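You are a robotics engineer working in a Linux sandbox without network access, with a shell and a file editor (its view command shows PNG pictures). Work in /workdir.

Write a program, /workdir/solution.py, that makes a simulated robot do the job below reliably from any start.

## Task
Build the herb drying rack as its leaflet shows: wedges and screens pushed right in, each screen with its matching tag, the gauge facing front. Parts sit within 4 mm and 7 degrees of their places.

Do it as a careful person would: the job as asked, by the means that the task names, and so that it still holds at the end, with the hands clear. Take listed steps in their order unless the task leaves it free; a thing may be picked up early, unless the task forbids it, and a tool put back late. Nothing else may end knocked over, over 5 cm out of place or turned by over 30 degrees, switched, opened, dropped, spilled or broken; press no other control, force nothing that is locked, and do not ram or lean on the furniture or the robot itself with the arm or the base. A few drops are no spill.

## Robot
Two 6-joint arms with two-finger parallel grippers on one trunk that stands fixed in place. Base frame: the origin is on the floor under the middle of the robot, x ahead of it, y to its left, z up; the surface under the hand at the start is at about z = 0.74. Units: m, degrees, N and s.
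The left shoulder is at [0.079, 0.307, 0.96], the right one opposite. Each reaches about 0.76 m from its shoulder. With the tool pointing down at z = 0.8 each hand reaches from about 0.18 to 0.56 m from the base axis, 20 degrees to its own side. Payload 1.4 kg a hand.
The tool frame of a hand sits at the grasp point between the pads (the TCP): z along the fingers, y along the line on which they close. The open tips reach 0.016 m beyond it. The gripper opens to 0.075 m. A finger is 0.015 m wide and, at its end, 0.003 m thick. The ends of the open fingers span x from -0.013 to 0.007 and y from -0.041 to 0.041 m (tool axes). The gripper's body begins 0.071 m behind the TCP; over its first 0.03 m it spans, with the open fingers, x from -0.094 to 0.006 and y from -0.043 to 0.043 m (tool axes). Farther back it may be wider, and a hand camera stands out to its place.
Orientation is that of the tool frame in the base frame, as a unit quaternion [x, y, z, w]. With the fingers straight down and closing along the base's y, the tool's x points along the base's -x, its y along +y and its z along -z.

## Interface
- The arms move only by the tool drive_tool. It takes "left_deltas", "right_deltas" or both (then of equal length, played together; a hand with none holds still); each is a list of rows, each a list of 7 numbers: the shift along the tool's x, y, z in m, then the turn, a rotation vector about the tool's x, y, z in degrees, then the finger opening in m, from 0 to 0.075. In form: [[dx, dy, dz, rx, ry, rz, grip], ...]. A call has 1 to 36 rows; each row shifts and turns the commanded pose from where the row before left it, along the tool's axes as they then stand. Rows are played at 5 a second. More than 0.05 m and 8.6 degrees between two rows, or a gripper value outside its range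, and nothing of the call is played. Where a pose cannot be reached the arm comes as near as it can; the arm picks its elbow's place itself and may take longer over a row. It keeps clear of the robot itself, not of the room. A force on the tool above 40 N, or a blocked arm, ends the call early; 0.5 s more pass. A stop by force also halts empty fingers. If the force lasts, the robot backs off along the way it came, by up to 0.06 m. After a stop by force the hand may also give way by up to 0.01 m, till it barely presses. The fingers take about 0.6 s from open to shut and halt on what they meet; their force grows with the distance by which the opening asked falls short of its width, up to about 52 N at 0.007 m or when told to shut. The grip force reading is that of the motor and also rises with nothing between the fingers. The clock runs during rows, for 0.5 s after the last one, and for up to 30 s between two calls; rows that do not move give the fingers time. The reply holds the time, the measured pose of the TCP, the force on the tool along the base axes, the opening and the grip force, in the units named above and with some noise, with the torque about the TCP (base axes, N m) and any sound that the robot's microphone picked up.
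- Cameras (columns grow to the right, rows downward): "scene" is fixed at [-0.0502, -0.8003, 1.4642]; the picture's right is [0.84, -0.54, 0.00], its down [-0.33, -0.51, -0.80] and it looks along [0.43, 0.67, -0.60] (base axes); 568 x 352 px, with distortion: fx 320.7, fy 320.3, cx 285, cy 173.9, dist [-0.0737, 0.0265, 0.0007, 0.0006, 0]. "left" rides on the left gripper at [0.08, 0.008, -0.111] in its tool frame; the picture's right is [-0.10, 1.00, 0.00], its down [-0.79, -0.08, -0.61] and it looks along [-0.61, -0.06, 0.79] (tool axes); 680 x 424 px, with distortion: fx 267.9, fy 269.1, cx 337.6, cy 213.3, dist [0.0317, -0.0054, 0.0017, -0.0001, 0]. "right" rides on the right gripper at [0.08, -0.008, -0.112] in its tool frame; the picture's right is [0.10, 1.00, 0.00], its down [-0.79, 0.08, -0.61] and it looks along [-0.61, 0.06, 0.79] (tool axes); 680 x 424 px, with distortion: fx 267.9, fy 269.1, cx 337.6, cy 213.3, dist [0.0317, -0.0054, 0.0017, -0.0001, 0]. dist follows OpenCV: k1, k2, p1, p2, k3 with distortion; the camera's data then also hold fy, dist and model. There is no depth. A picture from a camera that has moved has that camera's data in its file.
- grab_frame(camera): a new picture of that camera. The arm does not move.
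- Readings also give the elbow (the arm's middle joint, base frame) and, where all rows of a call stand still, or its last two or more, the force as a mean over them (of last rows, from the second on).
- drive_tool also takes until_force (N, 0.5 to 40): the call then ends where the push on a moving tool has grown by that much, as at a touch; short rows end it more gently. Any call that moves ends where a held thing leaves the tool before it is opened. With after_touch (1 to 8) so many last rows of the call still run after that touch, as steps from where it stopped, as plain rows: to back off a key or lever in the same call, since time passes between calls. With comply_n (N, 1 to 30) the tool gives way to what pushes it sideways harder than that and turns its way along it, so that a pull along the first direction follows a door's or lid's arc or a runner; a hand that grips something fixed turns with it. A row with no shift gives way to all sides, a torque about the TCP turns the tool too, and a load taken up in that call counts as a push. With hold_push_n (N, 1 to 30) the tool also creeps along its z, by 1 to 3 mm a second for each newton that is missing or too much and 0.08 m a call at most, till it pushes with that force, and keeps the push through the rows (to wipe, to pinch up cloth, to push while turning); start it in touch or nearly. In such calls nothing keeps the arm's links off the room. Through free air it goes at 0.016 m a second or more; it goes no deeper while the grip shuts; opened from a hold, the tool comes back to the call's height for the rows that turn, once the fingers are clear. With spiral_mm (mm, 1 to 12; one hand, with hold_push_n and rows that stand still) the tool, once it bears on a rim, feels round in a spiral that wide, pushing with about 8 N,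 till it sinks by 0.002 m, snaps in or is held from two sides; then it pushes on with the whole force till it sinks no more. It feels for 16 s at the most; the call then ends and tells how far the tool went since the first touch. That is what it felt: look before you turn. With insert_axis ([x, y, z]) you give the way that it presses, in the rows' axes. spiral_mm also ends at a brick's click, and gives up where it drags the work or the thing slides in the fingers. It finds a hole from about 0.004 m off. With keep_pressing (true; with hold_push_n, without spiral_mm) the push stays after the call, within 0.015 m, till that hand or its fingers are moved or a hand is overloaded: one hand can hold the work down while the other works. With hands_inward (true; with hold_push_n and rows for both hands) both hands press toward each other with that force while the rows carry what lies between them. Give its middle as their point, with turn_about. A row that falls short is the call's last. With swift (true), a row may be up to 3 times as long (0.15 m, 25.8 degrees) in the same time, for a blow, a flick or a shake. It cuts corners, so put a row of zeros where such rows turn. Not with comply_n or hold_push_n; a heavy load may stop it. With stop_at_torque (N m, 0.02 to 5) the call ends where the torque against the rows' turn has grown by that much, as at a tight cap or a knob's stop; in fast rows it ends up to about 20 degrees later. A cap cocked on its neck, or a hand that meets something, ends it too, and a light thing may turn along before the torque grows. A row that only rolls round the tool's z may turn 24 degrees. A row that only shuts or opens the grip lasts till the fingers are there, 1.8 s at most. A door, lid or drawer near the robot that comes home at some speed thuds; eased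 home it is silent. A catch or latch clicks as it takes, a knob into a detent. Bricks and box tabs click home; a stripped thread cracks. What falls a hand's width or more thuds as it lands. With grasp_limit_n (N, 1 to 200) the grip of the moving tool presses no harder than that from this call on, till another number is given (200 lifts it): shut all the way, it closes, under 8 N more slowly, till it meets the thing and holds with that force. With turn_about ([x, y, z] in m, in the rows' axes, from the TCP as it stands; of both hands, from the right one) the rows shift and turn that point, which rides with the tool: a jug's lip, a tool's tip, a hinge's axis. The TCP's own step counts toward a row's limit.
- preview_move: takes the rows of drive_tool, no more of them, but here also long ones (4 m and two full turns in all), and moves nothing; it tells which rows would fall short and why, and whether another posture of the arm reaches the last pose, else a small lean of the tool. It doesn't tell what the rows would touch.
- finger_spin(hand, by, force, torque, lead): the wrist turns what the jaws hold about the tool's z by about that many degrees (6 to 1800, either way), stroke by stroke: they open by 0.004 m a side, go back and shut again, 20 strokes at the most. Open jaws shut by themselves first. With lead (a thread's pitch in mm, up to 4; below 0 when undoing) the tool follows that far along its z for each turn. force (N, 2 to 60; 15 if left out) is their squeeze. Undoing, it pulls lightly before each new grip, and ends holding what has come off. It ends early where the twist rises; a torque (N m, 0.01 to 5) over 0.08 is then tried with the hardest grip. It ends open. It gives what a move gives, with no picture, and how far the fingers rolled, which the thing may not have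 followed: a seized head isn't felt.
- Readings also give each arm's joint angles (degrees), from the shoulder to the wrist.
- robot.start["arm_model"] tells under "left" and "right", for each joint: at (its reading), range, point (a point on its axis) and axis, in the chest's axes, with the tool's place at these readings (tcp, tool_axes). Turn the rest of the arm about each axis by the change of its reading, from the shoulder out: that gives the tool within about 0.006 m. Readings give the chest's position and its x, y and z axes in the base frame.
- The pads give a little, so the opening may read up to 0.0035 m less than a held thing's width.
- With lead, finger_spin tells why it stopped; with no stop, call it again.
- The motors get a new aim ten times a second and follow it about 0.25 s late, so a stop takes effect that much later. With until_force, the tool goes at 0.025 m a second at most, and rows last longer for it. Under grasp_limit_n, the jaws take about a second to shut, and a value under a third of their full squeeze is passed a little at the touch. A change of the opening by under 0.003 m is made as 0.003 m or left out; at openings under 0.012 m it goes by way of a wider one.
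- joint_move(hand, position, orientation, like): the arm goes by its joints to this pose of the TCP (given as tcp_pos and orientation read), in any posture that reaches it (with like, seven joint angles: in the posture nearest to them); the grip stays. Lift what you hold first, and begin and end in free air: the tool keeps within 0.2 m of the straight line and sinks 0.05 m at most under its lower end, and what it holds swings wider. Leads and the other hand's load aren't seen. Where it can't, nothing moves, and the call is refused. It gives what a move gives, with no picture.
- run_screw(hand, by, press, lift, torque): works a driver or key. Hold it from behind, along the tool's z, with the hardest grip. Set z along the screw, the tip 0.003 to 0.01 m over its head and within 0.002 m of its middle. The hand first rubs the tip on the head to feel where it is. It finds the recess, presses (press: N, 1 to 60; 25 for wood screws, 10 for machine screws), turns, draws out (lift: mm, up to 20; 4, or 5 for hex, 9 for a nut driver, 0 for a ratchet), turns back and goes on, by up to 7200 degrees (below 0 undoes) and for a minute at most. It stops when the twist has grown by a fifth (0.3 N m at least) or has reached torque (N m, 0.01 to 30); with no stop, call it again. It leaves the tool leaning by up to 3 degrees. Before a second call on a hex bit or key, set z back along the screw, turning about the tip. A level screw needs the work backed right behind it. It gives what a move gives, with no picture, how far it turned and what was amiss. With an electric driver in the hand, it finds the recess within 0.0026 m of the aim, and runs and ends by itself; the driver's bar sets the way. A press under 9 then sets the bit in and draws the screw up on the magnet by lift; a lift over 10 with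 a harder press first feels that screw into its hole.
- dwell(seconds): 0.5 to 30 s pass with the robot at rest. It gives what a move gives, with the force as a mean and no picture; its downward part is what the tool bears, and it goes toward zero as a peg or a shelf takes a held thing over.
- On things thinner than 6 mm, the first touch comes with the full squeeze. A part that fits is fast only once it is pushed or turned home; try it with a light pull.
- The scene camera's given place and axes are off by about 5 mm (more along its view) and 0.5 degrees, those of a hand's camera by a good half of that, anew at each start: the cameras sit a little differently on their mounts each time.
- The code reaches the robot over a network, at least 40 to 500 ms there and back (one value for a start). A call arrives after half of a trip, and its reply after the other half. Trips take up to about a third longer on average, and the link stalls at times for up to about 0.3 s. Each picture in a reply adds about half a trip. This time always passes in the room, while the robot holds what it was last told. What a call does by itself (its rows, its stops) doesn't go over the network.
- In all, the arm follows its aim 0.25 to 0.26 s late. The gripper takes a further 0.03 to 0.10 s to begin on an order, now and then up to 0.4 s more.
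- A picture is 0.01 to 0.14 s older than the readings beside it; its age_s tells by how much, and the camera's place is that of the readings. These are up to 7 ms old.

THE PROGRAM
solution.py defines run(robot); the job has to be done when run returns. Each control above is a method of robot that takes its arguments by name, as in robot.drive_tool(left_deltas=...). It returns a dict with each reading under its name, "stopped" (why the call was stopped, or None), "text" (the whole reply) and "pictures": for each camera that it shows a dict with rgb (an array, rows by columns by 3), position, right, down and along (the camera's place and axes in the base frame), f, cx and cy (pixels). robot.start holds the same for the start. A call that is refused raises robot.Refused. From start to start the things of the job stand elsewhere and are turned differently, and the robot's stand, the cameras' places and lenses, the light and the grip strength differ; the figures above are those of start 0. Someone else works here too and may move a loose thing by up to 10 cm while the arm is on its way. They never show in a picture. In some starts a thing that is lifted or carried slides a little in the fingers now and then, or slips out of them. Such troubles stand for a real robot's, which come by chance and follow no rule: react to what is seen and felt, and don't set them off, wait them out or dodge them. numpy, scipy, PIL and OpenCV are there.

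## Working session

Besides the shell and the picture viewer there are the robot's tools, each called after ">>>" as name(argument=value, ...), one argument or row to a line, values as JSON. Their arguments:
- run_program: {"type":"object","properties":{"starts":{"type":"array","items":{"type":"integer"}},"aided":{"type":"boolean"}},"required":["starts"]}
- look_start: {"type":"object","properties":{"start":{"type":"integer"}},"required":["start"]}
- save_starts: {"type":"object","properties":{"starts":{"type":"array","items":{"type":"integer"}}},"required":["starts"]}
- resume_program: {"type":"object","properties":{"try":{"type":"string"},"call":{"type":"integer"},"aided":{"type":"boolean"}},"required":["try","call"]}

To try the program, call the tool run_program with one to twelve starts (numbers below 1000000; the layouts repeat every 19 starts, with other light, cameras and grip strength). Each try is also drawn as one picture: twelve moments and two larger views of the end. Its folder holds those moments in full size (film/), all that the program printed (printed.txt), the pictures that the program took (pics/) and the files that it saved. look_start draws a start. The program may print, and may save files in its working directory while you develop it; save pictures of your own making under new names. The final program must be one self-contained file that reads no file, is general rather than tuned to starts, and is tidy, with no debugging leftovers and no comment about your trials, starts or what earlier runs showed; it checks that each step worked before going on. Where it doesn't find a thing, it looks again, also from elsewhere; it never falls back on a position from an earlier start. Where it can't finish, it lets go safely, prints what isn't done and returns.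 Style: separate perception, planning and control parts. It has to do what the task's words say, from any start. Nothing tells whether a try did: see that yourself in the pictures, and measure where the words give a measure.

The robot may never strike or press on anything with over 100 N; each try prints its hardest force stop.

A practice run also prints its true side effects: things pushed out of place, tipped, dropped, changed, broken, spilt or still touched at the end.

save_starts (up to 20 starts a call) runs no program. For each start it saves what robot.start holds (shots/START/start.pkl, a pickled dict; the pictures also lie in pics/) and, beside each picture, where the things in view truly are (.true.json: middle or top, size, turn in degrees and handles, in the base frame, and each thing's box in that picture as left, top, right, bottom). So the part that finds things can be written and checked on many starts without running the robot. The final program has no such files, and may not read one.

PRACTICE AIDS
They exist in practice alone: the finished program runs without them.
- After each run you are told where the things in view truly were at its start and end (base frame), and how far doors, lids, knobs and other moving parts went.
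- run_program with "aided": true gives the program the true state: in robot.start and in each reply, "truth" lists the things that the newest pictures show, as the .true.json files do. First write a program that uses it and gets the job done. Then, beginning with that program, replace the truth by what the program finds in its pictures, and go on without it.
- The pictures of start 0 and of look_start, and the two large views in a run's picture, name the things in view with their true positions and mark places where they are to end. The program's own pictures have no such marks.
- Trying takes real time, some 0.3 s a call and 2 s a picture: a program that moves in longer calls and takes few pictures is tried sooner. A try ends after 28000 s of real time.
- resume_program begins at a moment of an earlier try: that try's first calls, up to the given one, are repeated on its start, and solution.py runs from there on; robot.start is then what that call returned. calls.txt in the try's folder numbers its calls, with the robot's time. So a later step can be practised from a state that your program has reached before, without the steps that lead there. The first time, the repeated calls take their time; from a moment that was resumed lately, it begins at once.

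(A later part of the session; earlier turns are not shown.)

```bash
cd /workdir && cat src/52_grips.py
```

```text
# ==================================================================================================
# Planning: grips, and the way of a part to its seat
# ==================================================================================================

SPARE_OPENING = 10 * MM     # by how much the fingers are wider than a part when they pass it
APPROACH = 24 * MM          # the straight last stretch of a hand's way to a grip
LIFT = 26 * MM
HOVER = 7 * MM              # how far from the mouth of its seat a part is brought
PAD_POINTS = np.array([(x, 0, z) for z in range(-8, 16, 2) for x in range(6, min(z, 15) - 19, -2)]) * MM
LEAST_ROOM, GOOD_ROOM = 2.5 * DEG, 12 * DEG
LEAST_GAP, GOOD_GAP = 0.7 * MM, 6 * MM
REGRIP_COST, HANDOVER_COST, CLASH_COST = 1.0, 1.6, 100.0
HANDS_APART = 20 * MM
FIRM_HOLD, WEAK_HOLD = 12, 4        # pad points on a part
NO_POSTURES = np.zeros((0, 6))


@dataclass
class Grips:
    """One grip or many: the tool's pose in the part's axes, the width held, the length of the straight
    approach, a cost, and the index of the arm."""
    tool: np.ndarray
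    width: np.ndarray
    approach: np.ndarray
    cost: np.ndarray
    arm: np.ndarray

    def __len__(self):
        return len(self.cost)

    def __getitem__(self, chosen):
        return Grips(*(values[chosen] for values in vars(self).values()))

    @staticmethod
    def joined(groups):
        return Grips(*map(np.concatenate, zip(*(vars(group).values() for group in groups))))


def pad_cover(shape, tool, width):
    """How many pad points of the finger with fewer lie on a shape."""
    return min((box_distance(transform(tool, PAD_POINTS + side * (width / 2 - 1.5 * MM) * Y), shape.boxes).min(1) < 0).sum()
               for side in (1, -1))


def pinch_grips(shape, pinch):
    """The grips on a pair of faces in which the hand is clear of the rest of the shape."""
    width, spots, solids = pinch.width * MM, np.array(pinch.spots, float), Solids([(np.eye(4), shape.boxes)])
    facing = np.array([make_pose(rotation=aligning(Y, side * pinch.normal)) for side in (1, -1)])
    turned = facing[:, None] @ turn(Y, np.arange(0, 360, 5) * DEG)
    tools = (make_pose(spots[:, :3] * MM)[:, None, None, None] @ turned[:, :, None] @ make_pose(-PAD_SPOTS)).reshape(-1, 4, 4)
    count = len(tools)
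    grips = Grips(tools, np.full(count, width), np.full(count, APPROACH), np.repeat(spots[:, 3], count // len(spots)), np.zeros(count, int))

    def clear(opening, back, gap):
        points, radii = hand_spheres(opening)
        tools = grips.tool @ make_pose(np.multiply.outer(back, -Z))
        return np.concatenate([solids.clearance(transform(chunk, points), radii, 2 * gap) > gap
                               for chunk in np.array_split(tools, 1 + len(tools) // 300)])

    for spare, back in ((4 * MM, 0), (SPARE_OPENING, 0), (SPARE_OPENING, APPROACH)):
        grips = grips[clear(width + spare, back, 1 * MM)]
    for _ in range(5):
        grips.approach += 15 * MM * ~clear(0.0, grips.approach, 7 * MM)
    covers = np.array([pad_cover(shape, tool, width) for tool in grips.tool])
    grips.cost += FIRM_HOLD / np.maximum(covers, 1) + grips.approach
    return grips[covers >= FIRM_HOLD]


def present_grip(part):
    """A held part's grip as it has turned out, and how many pad points it has on the part."""
    grip = part.grip
    in_plane = pose_twist(invert(grip.tool @ PAD) @ invert(part.value) @ PAD) * (1, 0, 1, 0, 1, 0)
    cover = pad_cover(part.shape, grip.tool @ PAD @ twist_pose(in_plane) @ invert(PAD), grip.width)
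    return replace(grip, tool=invert(part.value), cost=FIRM_HOLD / max(cover, 1)), cover


@cache
def kind_grips(kind):
    """All grips on a kind of part, for each of the arms."""
    grips = Grips.joined([pinch_grips(kind.shape, pinch) for pinch in kind.pinches])
    return Grips.joined([grips, replace(grips, arm=grips.arm + 1)])


@dataclass(eq=False)
class Station:
    """A pose in which a part is taken or let go, the shift from there to free air, and the level of
    the ground.  At a seat, `short` is how far the part then still has to be pushed; in the air, it
    goes from hand to hand."""
    pose: np.ndarray
    out: np.ndarray
    cost: float = 0.0
    floor: float = TABLE_LEVEL
    seat: Seat = None
    short: float = 0.0
    in_air: bool = False

    def tool_poses(self, grips):
        """For each grip, the tool's poses from the approach with open fingers to free air with the part."""
        there, back = self.pose @ grips.tool, np.multiply.outer(grips.approach, -Z)
        return np.stack([there @ make_pose(back), there @ make_pose(back / 2), there,
                         shifted(there, self.out / 3), shifted(there, self.out)], -3)


@dataclass
class Transfer:
    """One move of a part in one grip; `cost` counts the onward moves to its seat as well."""
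    arm: Arm
    grip: Grips
    source: Station
    target: Station
    cost: float
    onward: object = None


def seat_pose(world, seat):
    """Where a seat is, going by the parts that hold it."""
    if not seat.holders:
        return world.base.pose @ seat.nominal
    poses = [holder.part.pose @ invert(holder.nominal) @ seat.nominal for holder in seat.holders]
    if len(poses) == 1:
        return poses[0]
    right, left = (place_of(pose, side * FRAME_OFFSET * MM * Y) for pose, side in zip(poses, (-1, 1)))
    rotation = blend(*poses, [0.5])[0, :3, :3]
    return make_pose((left + right) / 2, aligning(rotation[:, 1], unit(left - right)) @ rotation)


def nearest_symmetry(world, seat, pose):
    return min(seat.kind.symmetries, key=lambda symmetry: gap_between(seat_pose(world, seat) @ symmetry, pose)[1])


def home_pose(world, part):
    return seat_pose(world, part.seat) @ nearest_symmetry(world, part.seat, part.pose)


def misfit(world, part):
    """How far a part sticks out of its seat, and by what distance and angle it is off in all."""
    home, centre = home_pose(world, part), make_pose(part.shape.centre)
    return (place_of(home, part.shape.centre) - part.centre) @ home[:3, :3] @ part.kind.way, *gap_between(home @ centre, part.pose @ centre)


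def assume_seated(world, part, seat, short, doubt):
    """Takes a part to be in a seat, and to stick out of it by about some distance."""
    part.seat, seat.part, holder, way = seat, part, world.holders_of(seat)[0], part.kind.way
    play = spread(0.6, 2.0 if part.shape.small else 0.35) + np.pad(np.abs(way), (0, 3)) * doubt
    world.estimate.reset(part, holder, invert(holder.pose) @ home_pose(world, part) @ make_pose(-short * way), play)


def seat_stations(world, seat):
    kind, pose = seat.kind, seat_pose(world, seat)
    way = pose[:3, :3] @ kind.way
    return [Station(shifted(pose, -short * way) @ symmetry, (short - kind.depth - HOVER) * way + kind.rise * Z,
                    0.4 * (short > 0), seat=seat, short=short)
            for short in kind.shortfalls for symmetry in kind.symmetries]


def resting_stations(world, part, count=260):
    """Free places on the board, and ways to lie there, for a part that has to be gripped anew."""
    shape, ground, rng, tries = part.shape, Ground(world, part), world.rng, 20 * count
    ways = [(pose, steady) for pose, steady in shape.rests if pose[2, 2] > 0.99 or not part.kind.level]
    picks = rng.integers(len(ways), size=tries)
    rests, steadiness = (np.array(column)[picks] for column in zip(*ways))
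    places = rng.uniform(-1, 1, (tries, 3)) * (world.board.shape.bounds[0, 3:] - 20 * MM) * (1, 1, 0)
    poses = make_pose(places) @ turn(Z, rng.uniform(-np.pi, np.pi, tries)) @ rests
    outline = shape.probes + (25 if shape.small else 8) * MM * unit(shape.probes - shape.centre)
    footing = shape.mass_centre + 0.6 * (shape.corners - shape.mass_centre) + 10 * MM * unit(shape.corners - shape.mass_centre)
    free = (ground.under(transform(poses, outline)).max(1) < 1 * MM) & (ground.under(transform(poses, footing)).min(1) > -1 * MM)
    return [Station(pose, LIFT * Z, REGRIP_COST + (8 * DEG / steady) ** 2, 0.0)
            for pose, steady in zip(poses[free][:count], steadiness[free])]


def handover_stations(world, part, solids, count=200):
    """Poses in free air, between the arms, for a part to change hands in."""
    rng, shape = world.rng, part.shape
    turns = turn(Z, rng.uniform(-np.pi, np.pi, 3 * count))
    if not (part.kind.level and part.pose[2, 2] > 0.7):
        turns = turns @ turn(X, np.arccos(rng.uniform(-1, 1, 3 * count))) @ turns[::-1]
    places = rng.uniform((0.3, -0.12, 0.88), (0.5, 0.12, 1.1), (3 * count, 3))
    poses = world.robot.pose @ make_pose(places) @ turns @ make_pose(-shape.centre)
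    free = solids.clearance(transform(poses, shape.probes), np.zeros(len(shape.probes))) > 0.9 * AMPLE
    return [Station(pose, 0 * Z, HANDOVER_COST, in_air=True) for pose in poses[free][:count]]


def shortfall_cost(value, least, good):
    return np.where(value > least, 0.6 * np.clip((good - value) / (good - least), 0, 1) ** 2, np.inf)


def reach_costs(world, station, grips):
    """How awkward each grip is at a station, going by the joints and the ground alone."""
    costs = np.full(len(grips), np.inf)
    heights = (station.pose[2] @ grips.tool)
    lowest = (heights[:, :3] @ HAND_OUTLINE.T).min(1) + heights[:, 3] - np.abs(heights[:, 1]) * grips.width / 2
    for index, arm in enumerate(world.arms):
        chosen = (grips.arm == index) & (lowest > station.floor + LEAST_GAP)
        joints = solve_joints(invert(arm.parent.pose) @ station.tool_poses(grips[chosen])[:, ::2])
        costs[chosen] = shortfall_cost(joint_room(joints - arm.errors(arm.joints)).min(1), LEAST_ROOM, GOOD_ROOM)
    return costs


def gap_costs(spaces, station, grips):
    """How tight each grip is at a station; `spaces` has each arm's room without the part."""
    costs = np.zeros(len(grips))
    for index, width in set(zip(grips.arm, grips.width)):
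        chosen, space = (grips.arm == index) & (grips.width == width), spaces[index]
        joints = space.arm.joints_for(station.tool_poses(grips[chosen]))
        gaps = np.hstack([space.clearance(rows.reshape(-1, 6), opening, limit=GOOD_GAP).reshape(len(rows), -1)
                          for rows, opening in ((joints[:, :3], width + SPARE_OPENING), (joints[:, 3:], width))])
        costs[chosen] = shortfall_cost(gaps.min(1), LEAST_GAP, GOOD_GAP)
    return costs


def workable(world, part, station):
    """Whether a held part can be brought to a station as it sits in the fingers."""
    arm, (grip, cover) = part.parent, present_grip(part)
    joints, space = arm.joints_for(station.tool_poses(grip)), Space(world, arm, {part: None}, NO_POSTURES)
    gap = min(space.clearance(joints[:3], grip.width + SPARE_OPENING / 2).min(), space.clearance(joints[3:], grip.width).min())
    return gap > -1 * MM and joint_room(joints).min() > 0 and (cover >= WEAK_HOLD or station.seat is None)


def hand_clashes(grips):
    """For each pair of grips, a prohibitive cost unless two hands can have them at once."""
    centres, radii = transform(grips.tool, HAND_LUMPS[:, :3]), HAND_LUMPS[:, 3]
    gaps = np.array([sphere_gaps(centres, radii, own, radii) for own in centres])
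    return CLASH_COST * ((gaps < HANDS_APART) | (grips.arm[:, None] == grips.arm))


class Chains:
    """The ways of moving a part from the first of some stations to one at a seat, with changes of grip
    at the others.  costs has a row for each station and a column for each grip; clearances are added to
    it only as far as they come to matter."""

    def __init__(self, world, part, stations, grips):
        self.world, self.stations, self.grips = world, stations, grips
        self.spaces = [Space(world, arm, {part: None}, NO_POSTURES) for arm in world.arms]
        self.costs = np.array([reach_costs(world, station, grips) for station in stations])
        self.checked, self.clashes = np.zeros(self.costs.shape, bool), None

    def check(self, station, columns):
        fresh = columns[np.isfinite(self.costs[station, columns]) & ~self.checked[station, columns]]
        self.costs[station, fresh] += gap_costs(self.spaces, self.stations[station], self.grips[fresh])
        self.checked[station, fresh] = True

    def widen(self, stations):
        """Adds stations for changing grip, and keeps only a varied choice of the grips."""
        rng = self.world.rng
        chosen = set(rng.choice(len(self.grips), 250))
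        for station, costs in enumerate(self.costs):
            some = np.argsort(costs + self.grips.cost + rng.exponential(2, len(costs)))[:400 // len(self.costs) + 250]
            self.check(station, some)
            chosen.update(some[np.isfinite(costs[some])][:120])
        chosen = sorted(chosen)
        self.grips, self.stations = self.grips[chosen], self.stations + stations
        self.costs = np.vstack([self.costs[:, chosen], *(reach_costs(self.world, station, self.grips) for station in stations)])
        self.checked, self.clashes = np.pad(self.checked[:, chosen], ((0, len(stations)), (0, 0))), hand_clashes(self.grips)

    def _changes(self, arrived):
        """From the costs of arriving at each station with each grip: for each grip, the least cost of
        going on with it, and the station and the former grip for that."""
        columns = np.arange(len(self.grips))
        former, totals = np.zeros(arrived.shape, int), np.full(arrived.shape, np.inf)
        for row, station in enumerate(self.stations):
            givers = np.flatnonzero(arrived[row] < CLASH_COST)
            if row and station.seat is None and len(givers):
                options = arrived[row, givers, None] + (self.clashes[givers] if station.in_air else 0)
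                former[row], totals[row] = givers[options.argmin(0)], options.min(0) + self.costs[row]
        rows = totals.argmin(0)
        return totals[rows, columns] + self.grips.cost, (rows, former[rows, columns])

    def _cheapest(self, most_moves):
        """The cheapest moves, each as the indices of its two stations and its grip, and their cost."""
        extra, ends = np.array([[s.cost] for s in self.stations]), np.array([[s.seat is not None] for s in self.stations])
        holding, layers, chain, cost = self.costs[0] + self.grips.cost, [], [], CLASH_COST
        while True:
            arrived = holding + self.costs + extra
            target, grip = np.unravel_index(np.where(ends, arrived, np.inf).argmin(), arrived.shape)
            if arrived[target, grip] < cost:
                chain, cost = [], arrived[target, grip]
                for sources, former in reversed(layers):
                    chain.insert(0, (sources[grip], target, grip))
                    target, grip = sources[grip], former[grip]
                chain.insert(0, (0, target, grip))
            if len(layers) + 1 == most_moves:
                return chain, cost
            holding, layer = self._changes(arrived)
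            layers.append(layer)

    def _arms_clash(self, station, pair):
        spheres = []
        for grip in (self.grips[column] for column in pair):
            arm = self.world.arms[grip.arm]
            centres, radii = coarse_spheres(arm, arm.joints_for(station.tool_poses(grip)[:3]), grip.width + SPARE_OPENING)
            spheres += [centres.reshape(-1, 3), radii.ravel()]
        return sphere_gaps(*spheres) < HANDS_APART

    def _confirm(self, chain):
        """Checks what is still unchecked of a chain and of some like it; returns whether nothing was."""
        confirmed = True
        for source, target, grip in chain:
            pair = [source, target]
            for station in pair if not self.checked[pair, grip].all() else ():
                totals = np.where(self.checked[pair].all(0), np.inf, self.costs[pair].sum(0) + self.grips.cost)
                self.check(station, np.union1d(np.argsort(totals)[:24], grip))
                confirmed = False
        for (_, station, giver), (_, _, taker) in zip(chain, chain[1:]):
            if self.stations[station].in_air and self._arms_clash(self.stations[station], (giver, taker)):
                self.clashes[giver, taker], confirmed = CLASH_COST, False
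                self.costs[station] += 0.02
        return confirmed

    def best(self, most_moves, worst=CLASH_COST):
        """The first transfer of the best chain, or None if there is none below some cost."""
        for _ in range(150):
            chain, cost = self._cheapest(most_moves)
            if cost >= worst:
                break
            if self._confirm(chain):
                transfer = None
                for source, target, column in reversed(chain):
                    grip = self.grips[column]
                    transfer = Transfer(self.world.arms[grip.arm], grip, self.stations[source], self.stations[target], cost, transfer)
                return transfer
        return None


def shunning(grips, failed):
    """The grips, with those made dearer that are like some that have failed."""
    likeness = sum((gap_between(grip.tool, grips.tool)[1] < 12 * DEG) & (grips.arm == grip.arm) for grip in failed)
    return replace(grips, cost=grips.cost + 0.25 * likeness)


def plan_transfer(world, part, seat):
    """The next move of a part, held or not, on its best way to a seat, or None."""
    grips = shunning(kind_grips(part.kind), seat.failed_grips)
    if part.held:
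        grips = Grips.joined([replace(present_grip(part)[0], cost=np.float64(0))[None], grips])
    chains = Chains(world, part, [Station(part.pose, LIFT * Z), *seat_stations(world, seat)], grips)
    if part.held:
        chains.costs[0], chains.checked[:, 0] = np.inf, True
        chains.costs[:, 0] = [0.0] + [0.0 if workable(world, part, station) else np.inf for station in chains.stations[1:]]
    direct = chains.best(1)
    if direct is not None and direct.cost < REGRIP_COST + 0.7:
        return direct
    chains.widen(resting_stations(world, part) + handover_stations(world, part, chains.spaces[0].solids))
    return chains.best(3, direct.cost if direct else CLASH_COST) or direct


def plan_push(world, part):
    """How a part that sticks out of its seat is pushed home, or None.  A squeeze ends with the rack upright."""
    seat, start, home = part.seat, part.pose, home_pose(world, part)
    if part.kind.clamp:
        start, home = home @ make_pose(-misfit(world, part)[0] / 2 * part.kind.way), world.base.pose @ seat.nominal
    stations = [Station(start, 0 * Z), Station(home, (start - home)[:3, 3], seat=seat)]
    return Chains(world, part, stations, shunning(kind_grips(part.kind.clamp or part.kind), seat.failed_grips)).best(1)


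def plan_setting_aside(world, part):
    """A station at which a held part can be let go: a resting place, or else one as low as may be."""
    resting = sorted(resting_stations(world, part), key=lambda station: station.cost)
    raised = (replace(station, pose=shifted(station.pose, height * Z)) for height in np.arange(0, 60, 15) * MM for station in resting)
    return next((station for station in raised if workable(world, part, station)), None)


class Course:
    """The straight way of a held part to a station at its seat, by the estimate as it stands.
    Distances are counted back from the station."""

    def __init__(self, world, part, station):
        self.world, self.part, self.station, self.seat, kind = world, part, station, station.seat, part.kind
        self.holders = world.holders_of(self.seat)
        self.symmetry = nearest_symmetry(world, self.seat, station.pose)
        self.short, self.mouth = station.short, kind.depth - station.short
        self.tips = np.array(kind.tips) * MM

    @property
    def way(self):
        return seat_pose(self.world, self.seat)[:3, :3] @ self.part.kind.way

    def pose(self, distance):
        kind = self.part.kind
        offset = kind.rise * np.clip(2 * distance / self.mouth, 0, 1) * Z - (distance + self.short) * kind.way
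        return seat_pose(self.world, self.seat) @ make_pose(offset) @ self.symmetry

    def tool(self, distance):
        return self.pose(distance) @ invert(self.part.value)

    @property
    def sideways(self):
        return abs(self.way[1]) > 0.7

    def give(self):
        """How far the seat may still sway away from a push."""
        swayed = (seat_pose(self.world, self.seat) - self.world.base.pose @ self.seat.nominal)[:3, 3] @ self.way
        return max(LARGEST_SWAY - swayed, 0.0) * self.sideways

    def held_tips(self):
        return transform(self.part.value, self.tips)

    def push(self, force):
        return self.held_tips().mean(0), force * self.way

    def remaining(self):
        """How far the hindmost tip still has to go."""
        return ((transform(self.pose(0), self.tips) - transform(self.part.pose, self.tips)) @ self.way).max()
```

```bash
cd /workdir && cat src/60_control.py src/70_scout.py src/78_build.py
```

```text
# ==================================================================================================
# Control.  The joints act like springs between their commands and their angles, so a load is carried
# and a push is made by commanding the joints ahead of where they are meant to be.
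# ==================================================================================================

JOINT_STIFFNESS = np.array([80, 80, 80, 10, 10, 10])        # newton metres for each radian
LARGEST_TRIM = np.array([0.8, 0.8, 0.8, 2, 2, 2]) * DEG
TRIM_GAINS = (0.8, 0.55, 0.45, 0.4, 0.4, 0.4, 0.4, 0.4)
ROWS_PER_CALL = 36
FASTEST_ROW = 35 * MM
FASTEST_LOADED_ROW = 20 * MM
LARGEST_ROW_TURN = 7 * DEG


class Setback(Exception):
    """A step did not go as planned; it may be tried again."""


def commanded_pose(arm, joints):
    """The pose, in the robot's frame, that is read at these joint angles."""
    return ARM_ROOTS[arm.side] @ tool_pose(joints)


def pushing_lead(arm, joints, point, force):
    """How far commands must be ahead for a point in the tool's axes to push with a force in the board's."""
    links, force = link_poses(joints), force @ arm.parent.pose[:3, :3]
    moment = np.cross(place_of(links[..., 6, :, :], point), force)
    twists = joint_twists(links)
    return (twists[..., :3] @ force + (twists[..., 3:] @ moment[..., None])[..., 0]) / JOINT_STIFFNESS


def paced(poses, gaps, fastest):
    """The indices that thin closely spaced poses to rows, which are the shorter the less clearance there is."""
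    shifts, angles = gap_between(poses[:-1], poses[1:])
    travelled = np.cumsum(shifts + 0.1 * angles)
    near = np.array([gaps[max(0, i - 8):i + 10].min() for i in range(len(shifts))])
    steps = np.clip(np.minimum(0.8 * near, 6 * MM + 0.6 * np.minimum(travelled, travelled[-1] - travelled)), 4 * MM, fastest)
    indices, filled = [], 0.0
    for index, share in enumerate(np.maximum((shifts + 0.1 * angles) / steps, angles / LARGEST_ROW_TURN)):
        if filled + share > 1 and filled > 0:
            indices.append(index)
            filled = 0.0
        filled += share
    return [*indices, len(poses) - 1]


class Orders:
    """What an arm was last told: the joint angles that it is meant to have, by how much its commands
    are ahead of them, the share of that which makes up for friction, and the opening.  After a stop
    the commanded pose is in doubt till it has been set anew."""

    def __init__(self, joints):
        self.opening, self.in_doubt = FULL_OPENING, False
        self.restart(joints)

    def restart(self, joints):
        self.aim, self.lead, self.trim = joints, np.zeros(6), np.zeros(6)


class Rig:
    """The robot's controls, kept in step with the estimate."""

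    def __init__(self, robot, world):
        self.robot, self.world = robot, world
        self.orders = {arm: Orders(arm.joints) for arm in world.arms}

    def _take(self, reply):
        for arm in self.world.arms:
            if arm.side + "_tcp_pos" in reply:
                self.world.estimate.arm_moved(arm, read_joints(reply, arm.side))
                arm.opening = max(reply[arm.side + "_grip_width"], 0.0)

    def drive(self, arm, aims, leads, still=0, **options):
        """Plays rows of joint angles and leads, followed by some rows that stand still."""
        orders = self.orders[arm]
        poses = [commanded_pose(arm, orders.aim + orders.lead)]
        for pose in commanded_pose(arm, aims + leads):
            shift, angle = gap_between(poses[-1], pose)
            count = 1 + int(max(shift / FASTEST_ROW, angle / LARGEST_ROW_TURN) / 1.15)
            poses.extend(blend(poses[-1], pose, np.arange(1, count + 1) / count))
        poses = np.array(poses + poses[-1:] * still)
        twists = pose_twist(invert(poses[:-1]) @ poses[1:]) / (1, 1, 1, DEG, DEG, DEG)
        rows = [[*twist, orders.opening] for twist in twists.round(6).tolist()]
        for first in range(0, len(rows), ROWS_PER_CALL):
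            reply = self.robot.drive_tool(**{arm.side + "_deltas": rows[first:first + ROWS_PER_CALL]}, **options)
            self._take(reply)
            if reply["stopped"]:
                for each in self.world.arms:
                    self.orders[each].restart(each.joints)
                    self.orders[each].in_doubt = True
                raise Setback(f"the {arm.side} arm was stopped: {reply['stopped']}")
        orders.aim, orders.lead = aims[-1], leads[-1]

    def renew_command(self, arm):
        orders = self.orders[arm]
        pose, orders.in_doubt = commanded_pose(arm, orders.aim + orders.lead), False
        with suppress(self.robot.Refused):
            self._take(self.robot.joint_move(hand=arm.side, position=pose[:3, 3].tolist(),
                                             orientation=Rotation.from_matrix(pose[:3, :3]).as_quat().tolist()))

    def pause(self):
        self._take(self.robot.dwell(seconds=1.0))

    def set_fingers(self, arm, opening, **options):
        orders, opening = self.orders[arm], float(np.clip(opening, 0, FULL_OPENING))
        if abs(opening - orders.opening) > 0.5 * MM:
            orders.opening = opening
            self.drive(arm, orders.aim[None], orders.lead[None], 2, **options)

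    def carrying_lead(self, arm, joints):
        part = self.world.load_of(arm)
        if part is None:
            return np.zeros_like(joints)
        return pushing_lead(arm, joints, place_of(part.value, part.shape.mass_centre), part.kind.weight * Z)

    def follow(self, arm, tools, push=None, still=0):
        """Takes the tool through true poses, one for each row.  A push, given as a point in the tool's
        axes and a force, builds up on the way."""
        orders, aims = self.orders[arm], arm.joints_for(tools)
        lead = orders.trim + self.carrying_lead(arm, aims[-1]) + (pushing_lead(arm, aims[-1], *push) if push else 0)
        self.drive(arm, aims, np.linspace(orders.lead, lead, len(aims) + 1)[1:], still)

    def glide(self, arm, tool, push=None, step=4 * MM, rows=1, still=0):
        """Moves the tool straight to a true pose, in at least some number of rows."""
        start = arm.links_at(self.orders[arm].aim)[6]
        shift, angle = gap_between(start, tool)
        count = max(rows, 1 + int(max(shift / step, angle / (LARGEST_ROW_TURN / 2))))
        self.follow(arm, blend(start, tool, np.arange(1, count + 1) / count), push, still)

    def settle(self, arm, tool, points, tolerance, free_way=0 * Z):
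        """Goes to a pose, and trims the commands till points that ride with the tool are near their
        places.  Along a free way they need be only a third as near."""
        orders = self.orders[arm]
        self.glide(arm, tool)
        for gain in TRIM_GAINS:
            errors = transform(arm.pose, points) - transform(tool, points)
            if length(errors - 2 / 3 * np.outer(errors @ free_way, free_way)).max() < tolerance:
                break
            orders.trim = np.clip(orders.trim + gain * (orders.aim - arm.joints), -LARGEST_TRIM, LARGEST_TRIM)
            self.glide(arm, tool)

    def stir(self, arm, tool, push, radius):
        """Keeps up a push while the tool circles across it, ever wider and then back to the middle."""
        radii = radius * np.interp(np.arange(36), (0, 29, 35), (0.2, 1, 0))
        angles = np.arange(36) * 40 * DEG + self.world.rng.uniform(0, 2 * np.pi)
        offsets = np.column_stack([np.cos(angles), np.sin(angles), 0 * angles]) @ aligning(Z, unit(push[1])).T
        self.follow(arm, shifted(tool, radii[:, None] * offsets), push)

    def relax(self, arm):
        """Takes the commands back to where the joints are, so that the hand stays put when it lets go."""
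        orders = self.orders[arm]
        orders.trim = np.zeros(6)
        self.drive(arm, np.linspace(orders.aim, arm.joints, 4)[1:], np.linspace(orders.lead, orders.trim, 4)[1:])

    def try_travel(self, arm, goal):
        """Goes to a posture if there is a free way to it as things stand."""
        path = plan_path(self.world, arm, goal, arm.opening)
        if path is not None:
            if self.orders[arm].in_doubt:
                self.renew_command(arm)
            fastest = FASTEST_LOADED_ROW if self.world.load_of(arm) else FASTEST_ROW
            aims = path[0][paced(tool_pose(path[0]), path[1], fastest)]
            self.orders[arm].trim = np.zeros(6)
            self.drive(arm, aims, self.carrying_lead(arm, aims), 1)
        return path is not None

    def park(self, arm, postures):
        """Takes an arm out of the way of some postures of the other one."""
        postures = np.vstack([postures, self.world.other_arm(arm).joints])
        if not any(self.try_travel(arm, goal) for goal in parking_postures(self.world, arm, postures)[:4]):
            raise Setback(f"the {arm.side} arm can't make way")

    def rise(self, arm):
        if arm.pose[2, 3] < 100 * MM:
            self.park(arm, NO_POSTURES)

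    def travel(self, arm, goal, later=()):
        """Goes to a posture.  The other arm, if it holds nothing, makes way for it and for postures to
        be taken later."""
        postures, other = np.vstack([goal, *later]), self.world.other_arm(arm)
        idle = self.world.load_of(other) is None
        if (idle and Space(self.world, arm).apart(postures) < TRAVEL_CLEARANCE) or not self.try_travel(arm, goal):
            if idle:
                self.park(other, postures)
            if not self.try_travel(arm, goal):
                raise Setback(f"there is no free way for the {arm.side} arm")

    def picture(self, arm):
        return self.world.picture(arm, self.robot.grab_frame(camera=arm.side)["pictures"][arm.side]["rgb"])


# ==================================================================================================
# Task: looking round
# ==================================================================================================

# Poses for the first pictures, in the robot's frame: y of the left and of the right hand, and pitch.
LOOKOUTS = ((0.14, -0.2, 12), (0.05, -0.28, 20), (0.22, -0.1, 5), (0.1, -0.24, 28))
SCAN_HEIGHT = 110 * MM
CLOSE_HEIGHT = 80 * MM


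class Scout:
    """Moves the hand cameras to find things and to measure them."""

    def __init__(self, rig):
        self.rig, self.world = rig, rig.world

    def look(self, arm):
        picture = self.rig.picture(arm)
        self.world.fuse(picture)
        return picture

    def sees(self, arm, part):
        picture = self.look(arm)
        return picture.matched and picture.fits[part].score > LIKELY_THERE

    def take_view(self, spaces, foci, distances, worth, lowest=0.0, shunned=()):
        """Moves a camera to the best view that can be reached, and returns its arm."""
        for _ in range(3):
            for arm, joints in ranked_views(self.world, spaces, foci, distances, worth, lowest, shunned)[:3]:
                if self.rig.try_travel(arm, joints):
                    return arm
            distances, shunned = (distances[0], 1.3 * distances[1]), shunned[1:]
        raise Setback("there is no place to look from")

    def both_spaces(self):
        return {arm: Space(self.world, arm) for arm in self.world.arms if self.world.load_of(arm) is None}

    def find_board(self):
        """Looks at the board from high up, till both cameras agree with one place for it."""
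        world, first_belief = self.world, self.world.estimate.belief()
        for *sideways, pitch in LOOKOUTS:
            world.estimate.restore(first_belief)
            goals = [solve_joints(invert(ARM_ROOTS[arm.side]) @ aimed_tool((0.3, y, 1.05), 0.0, pitch * DEG))
                     for arm, y in zip(world.arms, sideways)]
            for arm, goal in [*zip(world.arms, goals)] * 2:
                if length(goal - arm.joints) > 3 * DEG:
                    self.rig.try_travel(arm, goal)
            pictures = [self.look(arm) for arm in world.arms]
            if all(p.matched and p.fits[world.board].edges > 0.55 and p.fits[world.base].edges > 0.45 for p in pictures):
                return pictures
        raise Setback("the work board was not found")

    def scan(self, near=None, reach=0.15):
        """Pictures that together show the work area, or the reach around a point, from above."""
        world = self.world
        grid = area_grid(20 * MM)
        points = np.column_stack([grid, Ground(world, None, 0.0 if near is None else near[2]).under(grid) + 5 * MM])
        needs = np.where(near_board(world, grid), 1.0, 0.3) if near is None else np.maximum(1 - length(grid - near[:2]) / reach, 0)
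        whole, pictures = needs.sum(), []
        while len(pictures) < 2 or (len(pictures) < 9 and needs.sum() > 0.25 * whole):
            foci = points[world.rng.choice(len(points), 200, p=needs ** 2 / (needs ** 2).sum())]
            arm = self.take_view(self.both_spaces(), foci, (0.26, 0.36), covering_worth(points, needs), SCAN_HEIGHT)
            pictures.append(self.look(arm))
            needs = needs * (1 - 0.8 * sharpness(Sight(world, arm), arm.camera.pose, points))
        return [picture for picture in pictures if picture.matched]

    def view_of(self, part, shunned=(), arms=None):
        """Moves a camera to where it can best measure a part that lies somewhere; returns its arm."""
        world = self.world
        question = point_rows(transform(part.pose, box_corners(part.shape.bounds))) @ part.jacobian(world.estimate.size)
        worth = measuring_worth(world, [part, world.board, world.base], question)
        spaces = {arm: space for arm, space in self.both_spaces().items() if arms is None or arm in arms}
        return self.take_view(spaces, part.centre, np.array([0.15, 0.2]) + part.shape.radius / 2, worth, CLOSE_HEIGHT, shunned)

    def examine(self, part, pose, pictures):
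        """Looks closely where a part is supposed to lie, and takes it as known if it is seen there."""
        close = []
        while len(close) < 4:
            self.world.estimate.reset(part, None, pose, LYING_ASKEW)
            part.known = True
            arm = self.view_of(part, [picture.pose[:3, 3] for picture in close])
            part.known = False
            close.append(self.look(arm))
            fit = best_place(self.world, part, close, pictures, part.centre)
            pose, enough = part.pose, len(close) >= 1 + part.shape.small
            if fit.edges < HARDLY_THERE or (enough and fit.score > SURELY_THERE):
                break
        part.known = fit.edges > HARDLY_THERE and fit.score > LIKELY_THERE
        return part.known

    def find(self, part, pictures, near=None, reach=0.15):
        """Tries the likeliest places for a part that some pictures suggest."""
        part.known = False
        centres = [near] if near is None or near[2] < 50 * MM else [near, near * (1, 1, 0)]
        places = [place for centre in centres if pictures for place in lying_places(self.world, part, pictures, centre, reach)]
        places.sort(key=lambda place: -place[1])
        return any(self.examine(part, pose, pictures) for pose, _, _ in distinct_places(places, 2, 50 * MM))

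    def search(self, part):
        """Looks for a part that isn't where it was thought to be, in ever wider circles."""
        near = part.lost_at
        for arm in self.world.arms:
            self.rig.rise(arm)
        self.world.searching = True
        try:
            for reach in (0.13, 0.25, None, None) if near is not None else (None, None, None):
                centre = near if reach else None
                if self.find(part, self.scan(centre, reach), centre, reach):
                    return
        finally:
            self.world.searching = False
        raise Setback(f"the {part.name} was not found")

    def inspect(self, part, most_views=3):
        """Measures how a part lies in its seat; returns whether it was seen there."""
        world, eyes, holders = self.world, [], self.world.holders_of(part.seat)
        while len(eyes) < most_views:
            rows = point_rows(transform(part.pose, box_corners(part.shape.bounds)))
            worth = measuring_worth(world, {part, *holders, world.base}, rows @ world.estimate.relative_jacobian(part, holders[0]))
            arm = self.take_view(self.both_spaces(), part.centre, np.array([0.14, 0.2]) + part.shape.radius / 2, worth, shunned=eyes)
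            if self.sees(arm, part):
                return True
            eyes.append(arm.camera.pose[:3, 3])
        return False

    def survey(self):
        """Finds the board and as many of the parts as show up."""
        world = self.world
        pictures = self.find_board()
        for name, poses in HOLDER_POSES.items():
            parts = [part for part in world.parts if part.name == name]
            for part, pose in zip(parts, poses) if len(parts) == len(poses) else ():
                world.estimate.reset(part, None, pose, IN_HOLDER)
                part.known = True
        pictures += self.scan()
        for _ in range(3):
            missing = [part for part in world.parts if not part.known]
            missing.sort(key=lambda part: -np.prod(np.ptp(part.shape.corners, axis=0)))
            if all([self.find(part, pictures) for part in missing]):
                break
            pictures = self.scan()
        world.searching = False


# ==================================================================================================
# Task: the steps of the leaflet
# ==================================================================================================

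MOST_MOVES = 16             # for one step, counting those that fail
NEAR_ENOUGH, STRAIGHT_ENOUGH = 2.5 * MM, 6 * DEG


class Builder:
    """Goes through the steps, checks each, and deals with setbacks."""

    def __init__(self, rig):
        self.rig, self.world, self.scout = rig, rig.world, Scout(rig)
        self.handler = Handler(self.scout)

    def locate(self, part, seat):
        """Finds a part that has gone missing; if that was at its seat, it may have fallen into it."""
        world, depth = self.world, part.kind.depth
        if part.lost_at is not None and gap_between(part.pose, seat_pose(world, seat))[0] < depth + 2 * HOVER:
            last_pose, part.seat = part.pose, seat
            short = np.clip(misfit(world, part)[0], 0, depth) * (part.kind.way[2] == 0)
            assume_seated(world, part, seat, short, 5 * MM)
            part.known = True
            if self.scout.inspect(part, 2):
                return
            world.estimate.reset(part, None, last_pose, LYING_ASKEW)
            world.lose(part)
        self.scout.search(part)

    def choose(self, seat):
        """The part to use for a seat and its next transfer, or None for the transfer."""
        loose = [part for part in self.world.parts if part.kind is seat.kind and part.seat is None]
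        plans = [(part, plan_transfer(self.world, part, seat)) for part in [part for part in loose if part.held] or loose]
        return min(plans, key=lambda plan: plan[1].cost if plan[1] else np.inf)

    def attempt(self, seat, action, part, transfer):
        if transfer is None:
            raise Setback(f"no way was found to handle the {part.name}")
        try:
            action(part, transfer)
        except Setback:
            seat.failed_grips += (transfer.grip,)
            raise

    def sits_right(self, part):
        """Looks at a part in its seat with an open mind about how far it is in."""
        self.world.estimate.loosen(part, np.pad(np.abs(part.kind.way), (0, 3)) * 2 * MM + SHAKEN, part.pose)
        if not self.scout.inspect(part):
            self.world.lose(part)
            raise Setback(f"the {part.name} isn't seen in its seat")
        _, distance, angle = misfit(self.world, part)
        return distance < NEAR_ENOUGH and angle < STRAIGHT_ENOUGH

    def next_move(self, seat):
        """Does whatever comes next for a seat as things stand."""
        world, handler, part = self.world, self.handler, seat.part
        missing = [part for part in world.parts if part.kind is seat.kind and not part.known]
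        if part is None and missing:
            self.locate(missing[0], seat)
        elif part is None:
            self.attempt(seat, handler.move, *self.choose(seat))
        elif self.sits_right(part):
            seat.done = True
        else:
            self.attempt(seat, handler.squeeze_home if part.kind.clamp else handler.push_home, part, plan_push(world, part))

    def recover(self):
        """After a setback, finds out what the hands still hold, and opens those that hold nothing to go on with."""
        world, rig = self.world, self.rig
        rig.pause()
        for arm in world.arms:
            part = world.load_of(arm)
            if part is not None and part.seat is not None:
                assume_seated(world, part, part.seat, max(misfit(world, part)[0], 0.0), 2 * MM)
            elif part is not None and not self.handler.holds(part):
                world.lose(part)
            if world.load_of(arm) is None and rig.orders[arm].opening == 0:
                rig.set_fingers(arm, arm.opening + SPARE_OPENING + 2 * MM)

    def persist(self, action, finished):
        """Repeats an action, whatever its setbacks, till something is finished; returns whether it is."""
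        troubled = False
        for _ in range(MOST_MOVES):
            if finished():
                break
            try:
                if troubled:
                    self.recover()
                action()
                troubled = False
            except Setback as setback:
                print(f"Setback: {setback}")
                troubled = True
        return finished()

    def build(self):
        for seat in self.world.seats:
            if not self.persist(lambda: self.next_move(seat), lambda: seat.done):
                return

    def clear_hand(self, arm):
        part = self.world.load_of(arm)
        if part is not None:
            station = plan_setting_aside(self.world, part)
            if station is None:
                raise Setback(f"there is no place for the {part.name}")
            self.handler.set_down(part, station)
        self.rig.park(arm, NO_POSTURES)


def run(robot):
    builder = Builder(Rig(robot, World(robot.start)))
    builder.scout.survey()
    builder.build()
```

```bash
cd /workdir && cat dev/hooks.py dev/traces.py dev/run_steps.py; cat lg; cat dev/sh.py dev/rp.py
```

```text
# ---- dev hooks ----
import time as _time, pickle as _pickle, os as _os, sys as _sys, traceback as _tb, functools as _ft
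np.set_printoptions(precision=1,suppress=True,linewidth=220)
class _D: depth=0; n=0; calls=0; t0=_time.process_time(); truth={}; robot=None; world=None; prof={}; save=True; raw=[]; out=_sys.stdout
def _log(*a): print('%5.0f c%-4d'%(_time.process_time()-_D.t0,_D.calls)+' '*_D.depth,*a,flush=True,file=_D.out)
def _short(v):
    if isinstance(v,Body): return v.name
    if isinstance(v,Arm): return v.side
    if isinstance(v,Seat): return '['+v.name+']'
    if isinstance(v,np.ndarray) and v.shape==(4,4): return _ps(v)
    if isinstance(v,(bool,np.bool_,str,type(None),int)): return str(v)
    if isinstance(v,float): return '%.4f'%v
    return '.'
def _ps(T):
    e=Rotation.from_matrix(T[:3,:3]).as_euler('ZYX',degrees=True); return '(%.1f %.1f %.1f|%.1f %.1f %.1f)'%(*(T[:3,3]/MM),*e)
def _trace(owner,*names,quiet=False):
    for name in names:
        f=getattr(owner,name) if owner else globals()[name]
        def g(*a,_f=f,_n=name,**k):
            if not quiet: _log(_n,' '.join(s for s in map(_short,[*a,*k.values()]) if s!='.')); _D.depth+=1
            t=_time.process_time()
            for x in a:
                if isinstance(x,Part): _D.part=x
            try:
                r=_f(*a,**k)
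                if not quiet and _short(r) not in('.','None'): _log('->',_short(r))
                return r
            except Setback as e:
                if not getattr(e,'told',0): _log('!! Setback',e); e.told=1
                raise
            finally:
                if not quiet: _D.depth-=1
                p=_D.prof.setdefault(_n,[0,0]); p[0]+=1; p[1]+=_time.process_time()-t
        setattr(owner,name,g) if owner else globals().__setitem__(name,g)
def _overlay(world,pic,name,sc=1.5):
    im=(255*np.clip(pic.light,0,1)**(0.75/2.2)).astype(np.uint8)[:,:,::-1]
    im=cv2.resize(im,None,fx=sc,fy=sc,interpolation=cv2.INTER_CUBIC); sight=Sight(world,pic.arm)
    for b in world.bodies:
        if b.known:
            e=sight.visible(pic.pose,b,b.shape.edges); uv=pic.lens.pixels(transform(invert(pic.pose)@b.pose,e.points))
            f=pic.fits.get(b); col=(255,255,0) if f is None or f.score>=GOOD_FIT else (0,0,255)
            for p in (uv+.5)*sc-.5: cv2.circle(im,(int(round(p[0]*8)),int(round(p[1]*8))),5,col,-1,cv2.LINE_AA,3)
    im=np.ascontiguousarray(im[::-1,::-1]); cv2.putText(im,name,(5,18),0,0.6,(0,255,255),2); cv2.imwrite('o_'+name+'.jpg',im,[1,88])
_fuse=World.fuse
def _fuse2(self,pic,bodies=None):
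    before=_snapshot(_D.rig) if _D.save and hasattr(_D,'rig') else None
    hv={b:b.value for b in self.bodies if isinstance(b.parent,Arm)}; _fuse(self,pic); r=pic.matched; _D.n+=1
    if before and (KEEP_ALL or not r or any(isinstance(b.parent,Arm) and b.parent is pic.arm and f.edges<0.5 for b,f in pic.fits.items())):
        before.update(rgb=_D.reply['pictures'][pic.arm.side]['rgb'],side=pic.arm.side,start=None); _pickle.dump(before,open('bad_%03d.pkl'%_D.n,'wb'))
    _log('pic',_D.n,pic.arm.side,'OK' if r else 'UNMATCHED','%.2f'%Fit.joined(pic.fits.values()).edges,' '.join('%s %.2f/%.1f/%d'%(b.name[:3]+b.name.split()[-1][0],f.edges,f.colour,f.extent) for b,f in pic.fits.items() if f.extent>(0 if b.held or b is getattr(_D,'part',None) else 100 if f.score<GOOD_FIT else 9999)))
    if self.parts[2].seat and abs(self.parts[2].pose[1,3]-getattr(_D,'lean',0))>1*MM: _D.lean=self.parts[2].pose[1,3]; _log('    LEAN %.1f'%(_D.lean/MM))
    for b,v in hv.items():
        d=pose_twist(invert(PAD)@b.value@invert(v)@PAD)/(MM,MM,MM,DEG,DEG,DEG)
        if np.abs(d).max()>1: _log('    in hand moved',d)
    if _D.save: _overlay(self,pic,'%03d'%_D.n)
    return r
World.fuse=_fuse2
class _Robot:
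    def __init__(s,r): s.r=r; s.start=r.start; s.Refused=r.Refused
    def __getattr__(s,n):
        def f(**k):
            rep=getattr(s.r,n)(**k); _D.calls+=1
            for t in rep.get('truth') or []:
                if isinstance(t,dict): _D.truth.setdefault((t['name'],_D.calls),[]).append(t)
            _D.reply=rep
            if rep.get('stopped'): _log('STOPPED',rep['stopped'])
            for l in rep['text'].split('\n') if n=='drive_tool' else ():
                if not l.startswith(('left','right','chest','time','truth','stopped')): _log('TEXT',l[:200])
            return rep
        return f
def _report(world):
    R=invert(world.robot.pose); _log('board',_ps(R))
    for b in world.bodies[1:]:
        c=max([k[1] for k in _D.truth if k[0].split()[-1]==b.name.split()[-1] and k[0].split()[0] in b.name+' humidity' or k[0]=='wedge key'==b.name+' key'],default=None)
        ts=[t for k,v in _D.truth.items() if k[1]==c and (k[0]==b.name or b.name in k[0]) for t in v]
        p=place_of(R,b.centre); t=min(ts,key=lambda t:length(p-t['centre'])) if ts else None
        _log('  %-17s'%b.name,b.known,_ps(b.pose),'' if t is None else 'truth c%d d=%s yaw %.0f (est %.0f) tilt %s'%(c,(p-t['centre'])/MM,t['yaw'],Rotation.from_matrix((R@b.pose)[:3,:3]).as_euler('ZYX',degrees=True)[0]-90,t['tilt']))
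def _profile(): _log({k:(v[0],round(v[1])) for k,v in _D.prof.items()})
def _snapshot(rig):
    w=rig.world; e=w.estimate
    return dict(values=e.values(),cov=e.covariance.copy(),calls=_D.calls,n=_D.n,parents=[e.frames.index(f.parent) if f.parent in e.frames else None for f in e.frames],
      known=[b.known for b in w.bodies],seats=[None if p.seat is None else w.seats.index(p.seat) for p in w.parts],
      arms=[(a.joints,a.heading_drift,a.opening,vars(rig.orders[a]),None) for a in w.arms],goal=getattr(_D,'goal',None),start=_D.start,grips=[None if p.grip is None else vars(p.grip) for p in w.parts])
def _checkpoint(rig,name): _pickle.dump(_snapshot(rig),open('ck_%s_c%d.pkl'%(name.replace(' ','_'),_D.calls),'wb'))
def _restore(path,robot=None):
    d=_pickle.load(open(path,'rb')); _D.ck=d
    if d['start'] is None:
        import glob; d['start']=_pickle.load(open(_os.path.dirname(path)+'/start.pkl','rb'))
    _D.start=d['start']; w=World(d['start']); e=w.estimate
    for f,v,p in zip(e.frames,d['values'],d['parents']): f.value=v; f.parent=None if p is None else e.frames[p]
    w.searching=False; e.covariance=d["cov"]; _D.calls=d['calls']; _D.n=d['n']
    for b,k in zip(w.bodies,d['known']): b.known=k
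    for p,s in zip(w.parts,d['seats']):
        if s is not None: p.seat=w.seats[s]; w.seats[s].part=p; w.seats[s].done=True
    for p in w.parts:
        if p.name=='top bar' and p.pose[2,2]<0: p.value=p.value@shift_mm(z=8)@turn(X,np.pi)@shift_mm(z=-8)
    class R: start=d['start']
    rig=Rig(R,w); rig.robot=robot
    for a,(j,h,o,c,g) in zip(w.arms,d['arms']):
        a.joints,a.heading_drift,a.opening=j,h,o
        if g is None: vars(rig.orders[a]).update(c)
        else: rig.orders[a].restart(solve_joints(invert(ARM_ROOTS[a.side])@c)); rig.orders[a].opening=g
    for p,g in zip(w.parts,d.get('grips',[])): p.grip=g and Grips(**g)
    return rig
def _begin(robot):
    _D.start={k:v for k,v in robot.start.items() if k!='truth'}; _D.t0=_time.process_time(); _D.out=open('log.txt','w'); return _Robot(robot)
def _keep_start(): _pickle.dump(_D.start,open('start.pkl','wb'))
KEEP_ALL=False
_trace(Scout,'find_board','scan','examine','find')
_trace(Rig,'park')
_trace(None,'lying_places','ranked_views','plan_path',quiet=True); _trace(World,'fuse','picture',quiet=True)
_trace(Handler,'take','observe','insert','hand_over','set_down','push_home','squeeze_home','seek','advance','back_out')
_trace(Scout,'search'); _trace(Builder,'recover','locate','sits_right'); _trace(Builder,'next_move','choose',quiet=True)
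def _ts(t): return None if t is None else '%s%d c%.2f %s > %s short %d'%(t.arm.side[0],t.grip.width/MM,t.cost,_ps(t.source.pose@t.grip.tool@turn(Y,np.pi)),_ps(t.target.pose@t.grip.tool@turn(Y,np.pi)),t.target.short/MM)
def _after(owner,name,note):
    f=getattr(owner,name) if owner else globals()[name]
    def g(*a,**k):
        r=f(*a,**k); note(r,*a,**k); return r
    setattr(owner,name,g) if owner else globals().__setitem__(name,g)
_after(None,'plan_transfer',lambda t,w,p,*a:_log('plan',p.name,_ts(t)))
_after(None,'plan_push',lambda t,w,p,*a:_log('plan push',p.name,_ts(t)))
_after(Rig,'set_fingers',lambda r,s,arm,o,**k:o==0 and _log('  width %.1f force %.0f'%(arm.opening/MM,_D.reply[arm.side+'_finger_force'])))
_D.course=None
_after(Course,'__init__',lambda r,c,*a:setattr(_D,'course',c))
def _state(what):
    def f(r,rig,arm,*a,**k):
        c=_D.course; o=rig.orders[arm]; e=(tool_pose(arm.joints)-tool_pose(o.aim))[:3,3]/MM
        s='' if c is None or c.part.parent is not arm else 'rem %.1f/%.0f side %s'%(c.remaining()/MM,c.mouth/MM,(transform(c.part.pose,c.tips)-transform(c.pose(c.remaining()),c.tips)).ravel()/MM)
        if s or what=='settle' or rig.world.load_of(arm): _log(' ',what,'err',e,'trim',o.trim/DEG,'f',_D.reply[arm.side+'_force'],s)
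    return f
_after(Rig,'stir',_state('stir')); _after(Rig,'relax',_state('relax')); _after(Rig,'try_travel',_state('travel'))
_settle=Rig.settle; _D.settling=False
def _settle2(*a,**k):
    _D.settling=True
    try: _settle(*a,**k)
    finally: _D.settling=False
    _state('settle')(None,*a)
Rig.settle=_settle2
_after(Rig,'glide',lambda r,*a,**k:_D.settling or _state('glide')(r,*a))
_after(Builder,'sits_right',lambda r,b,p:_log('SEATED',p.seat.name,'off',_ps(invert(home_pose(b.world,p))@p.pose),'nominal',_ps(invert(b.world.base.pose@p.seat.nominal)@p.pose)))
_pp=plan_path
def plan_path(w,arm,goal,opening,*a):
    t=_time.process_time(); r=_pp(w,arm,goal,opening,*a); t=_time.process_time()-t
    if t>3 or r is None: _D.goal=(arm.side,goal); _log('path',arm.side,'%.0fs'%t,'NONE' if r is None else 'ok'); _checkpoint(_D.rig,'path%d'%_time.process_time())
    return r
_after(Rig,'__init__',lambda r,s,*a:setattr(_D,'rig',s))
def run(robot):
    robot=_begin(robot)
    if CK: rig=_restore(CK,robot); world=rig.world
    else: world=World(robot.start); rig=Rig(robot,world)
    _keep_start(); b=Builder(rig)
    try:
        if not CK: b.scout.survey(); _checkpoint(rig,'survey'); _report(world)
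        for seat in [s for s in world.seats if not s.done][:STEPS]:
            _log('==== STEP',seat.name)
            if not b.persist(lambda: b.next_move(seat), lambda: seat.done): print('GAVE UP',seat.name); break
            _checkpoint(rig,seat.name)
    except Exception: _log(_tb.format_exc()[-1500:]); print("CRASH")
    _report(world); _profile()
#!/bin/bash
# lg RUN [width]
d=$(ls -d /workdir/runs/$1* | head -1); grep -v "truth c\| True (" $d/log.txt | cut -c7-${2:-170} | sed 's/trim \[[^]]*\] //; s/  */ /g'
"""sh.py run cols scale n1 n2 ... : sheet of overlays -> v/a.png"""
import sys,cv2,numpy as np,glob
run=glob.glob('/workdir/runs/'+sys.argv[1]+'*')[0]; cols=int(sys.argv[2]); sc=float(sys.argv[3])
ims=[cv2.resize(cv2.imread(f'{run}/o_{int(n):03d}.jpg'),None,fx=sc,fy=sc,interpolation=cv2.INTER_AREA) for n in sys.argv[4:]]
while len(ims)%cols: ims.append(ims[0]*0)
cv2.imwrite('/workdir/v/a.png',np.vstack([np.hstack(ims[i:i+cols]) for i in range(0,len(ims),cols)]))
"""replay a saved fuse: python3 rp.py RUN N [seeds]"""
import sys; exec(open('/workdir/dev/sol.py').read().split('def run(robot)')[0].split('# ---- dev hooks ----')[0]); exec(open('/workdir/dev/hooks.py').read())
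def load(run,n):
    rig=_restore('/workdir/runs/%s/bad_%03d.pkl'%(run,n)); w=rig.world; arm=w.arms[SIDES.index(_D.ck['side'])]
    return w,arm,w.picture(arm,_D.ck['rgb'])
if __name__=='__main__':
    _os.chdir('/workdir/v'); _D.save=False
    for seed in range(int(sys.argv[3]) if len(sys.argv)>3 else 1):
        w,arm,pic=load(sys.argv[1],int(sys.argv[2])); w.rng=np.random.default_rng(seed); p=w.load_of(arm)
        if seed==0: _overlay(w,pic,'prior')
        v=p and p.value; w.fuse(pic)
        if p: print(pose_twist(invert(PAD)@p.value@invert(v)@PAD)/(MM,MM,MM,DEG,DEG,DEG))
        if seed==0: _overlay(w,pic,'post')
    cv2.imwrite('a.png',np.hstack([cv2.imread('o_prior.jpg'),cv2.imread('o_post.jpg')]))
```

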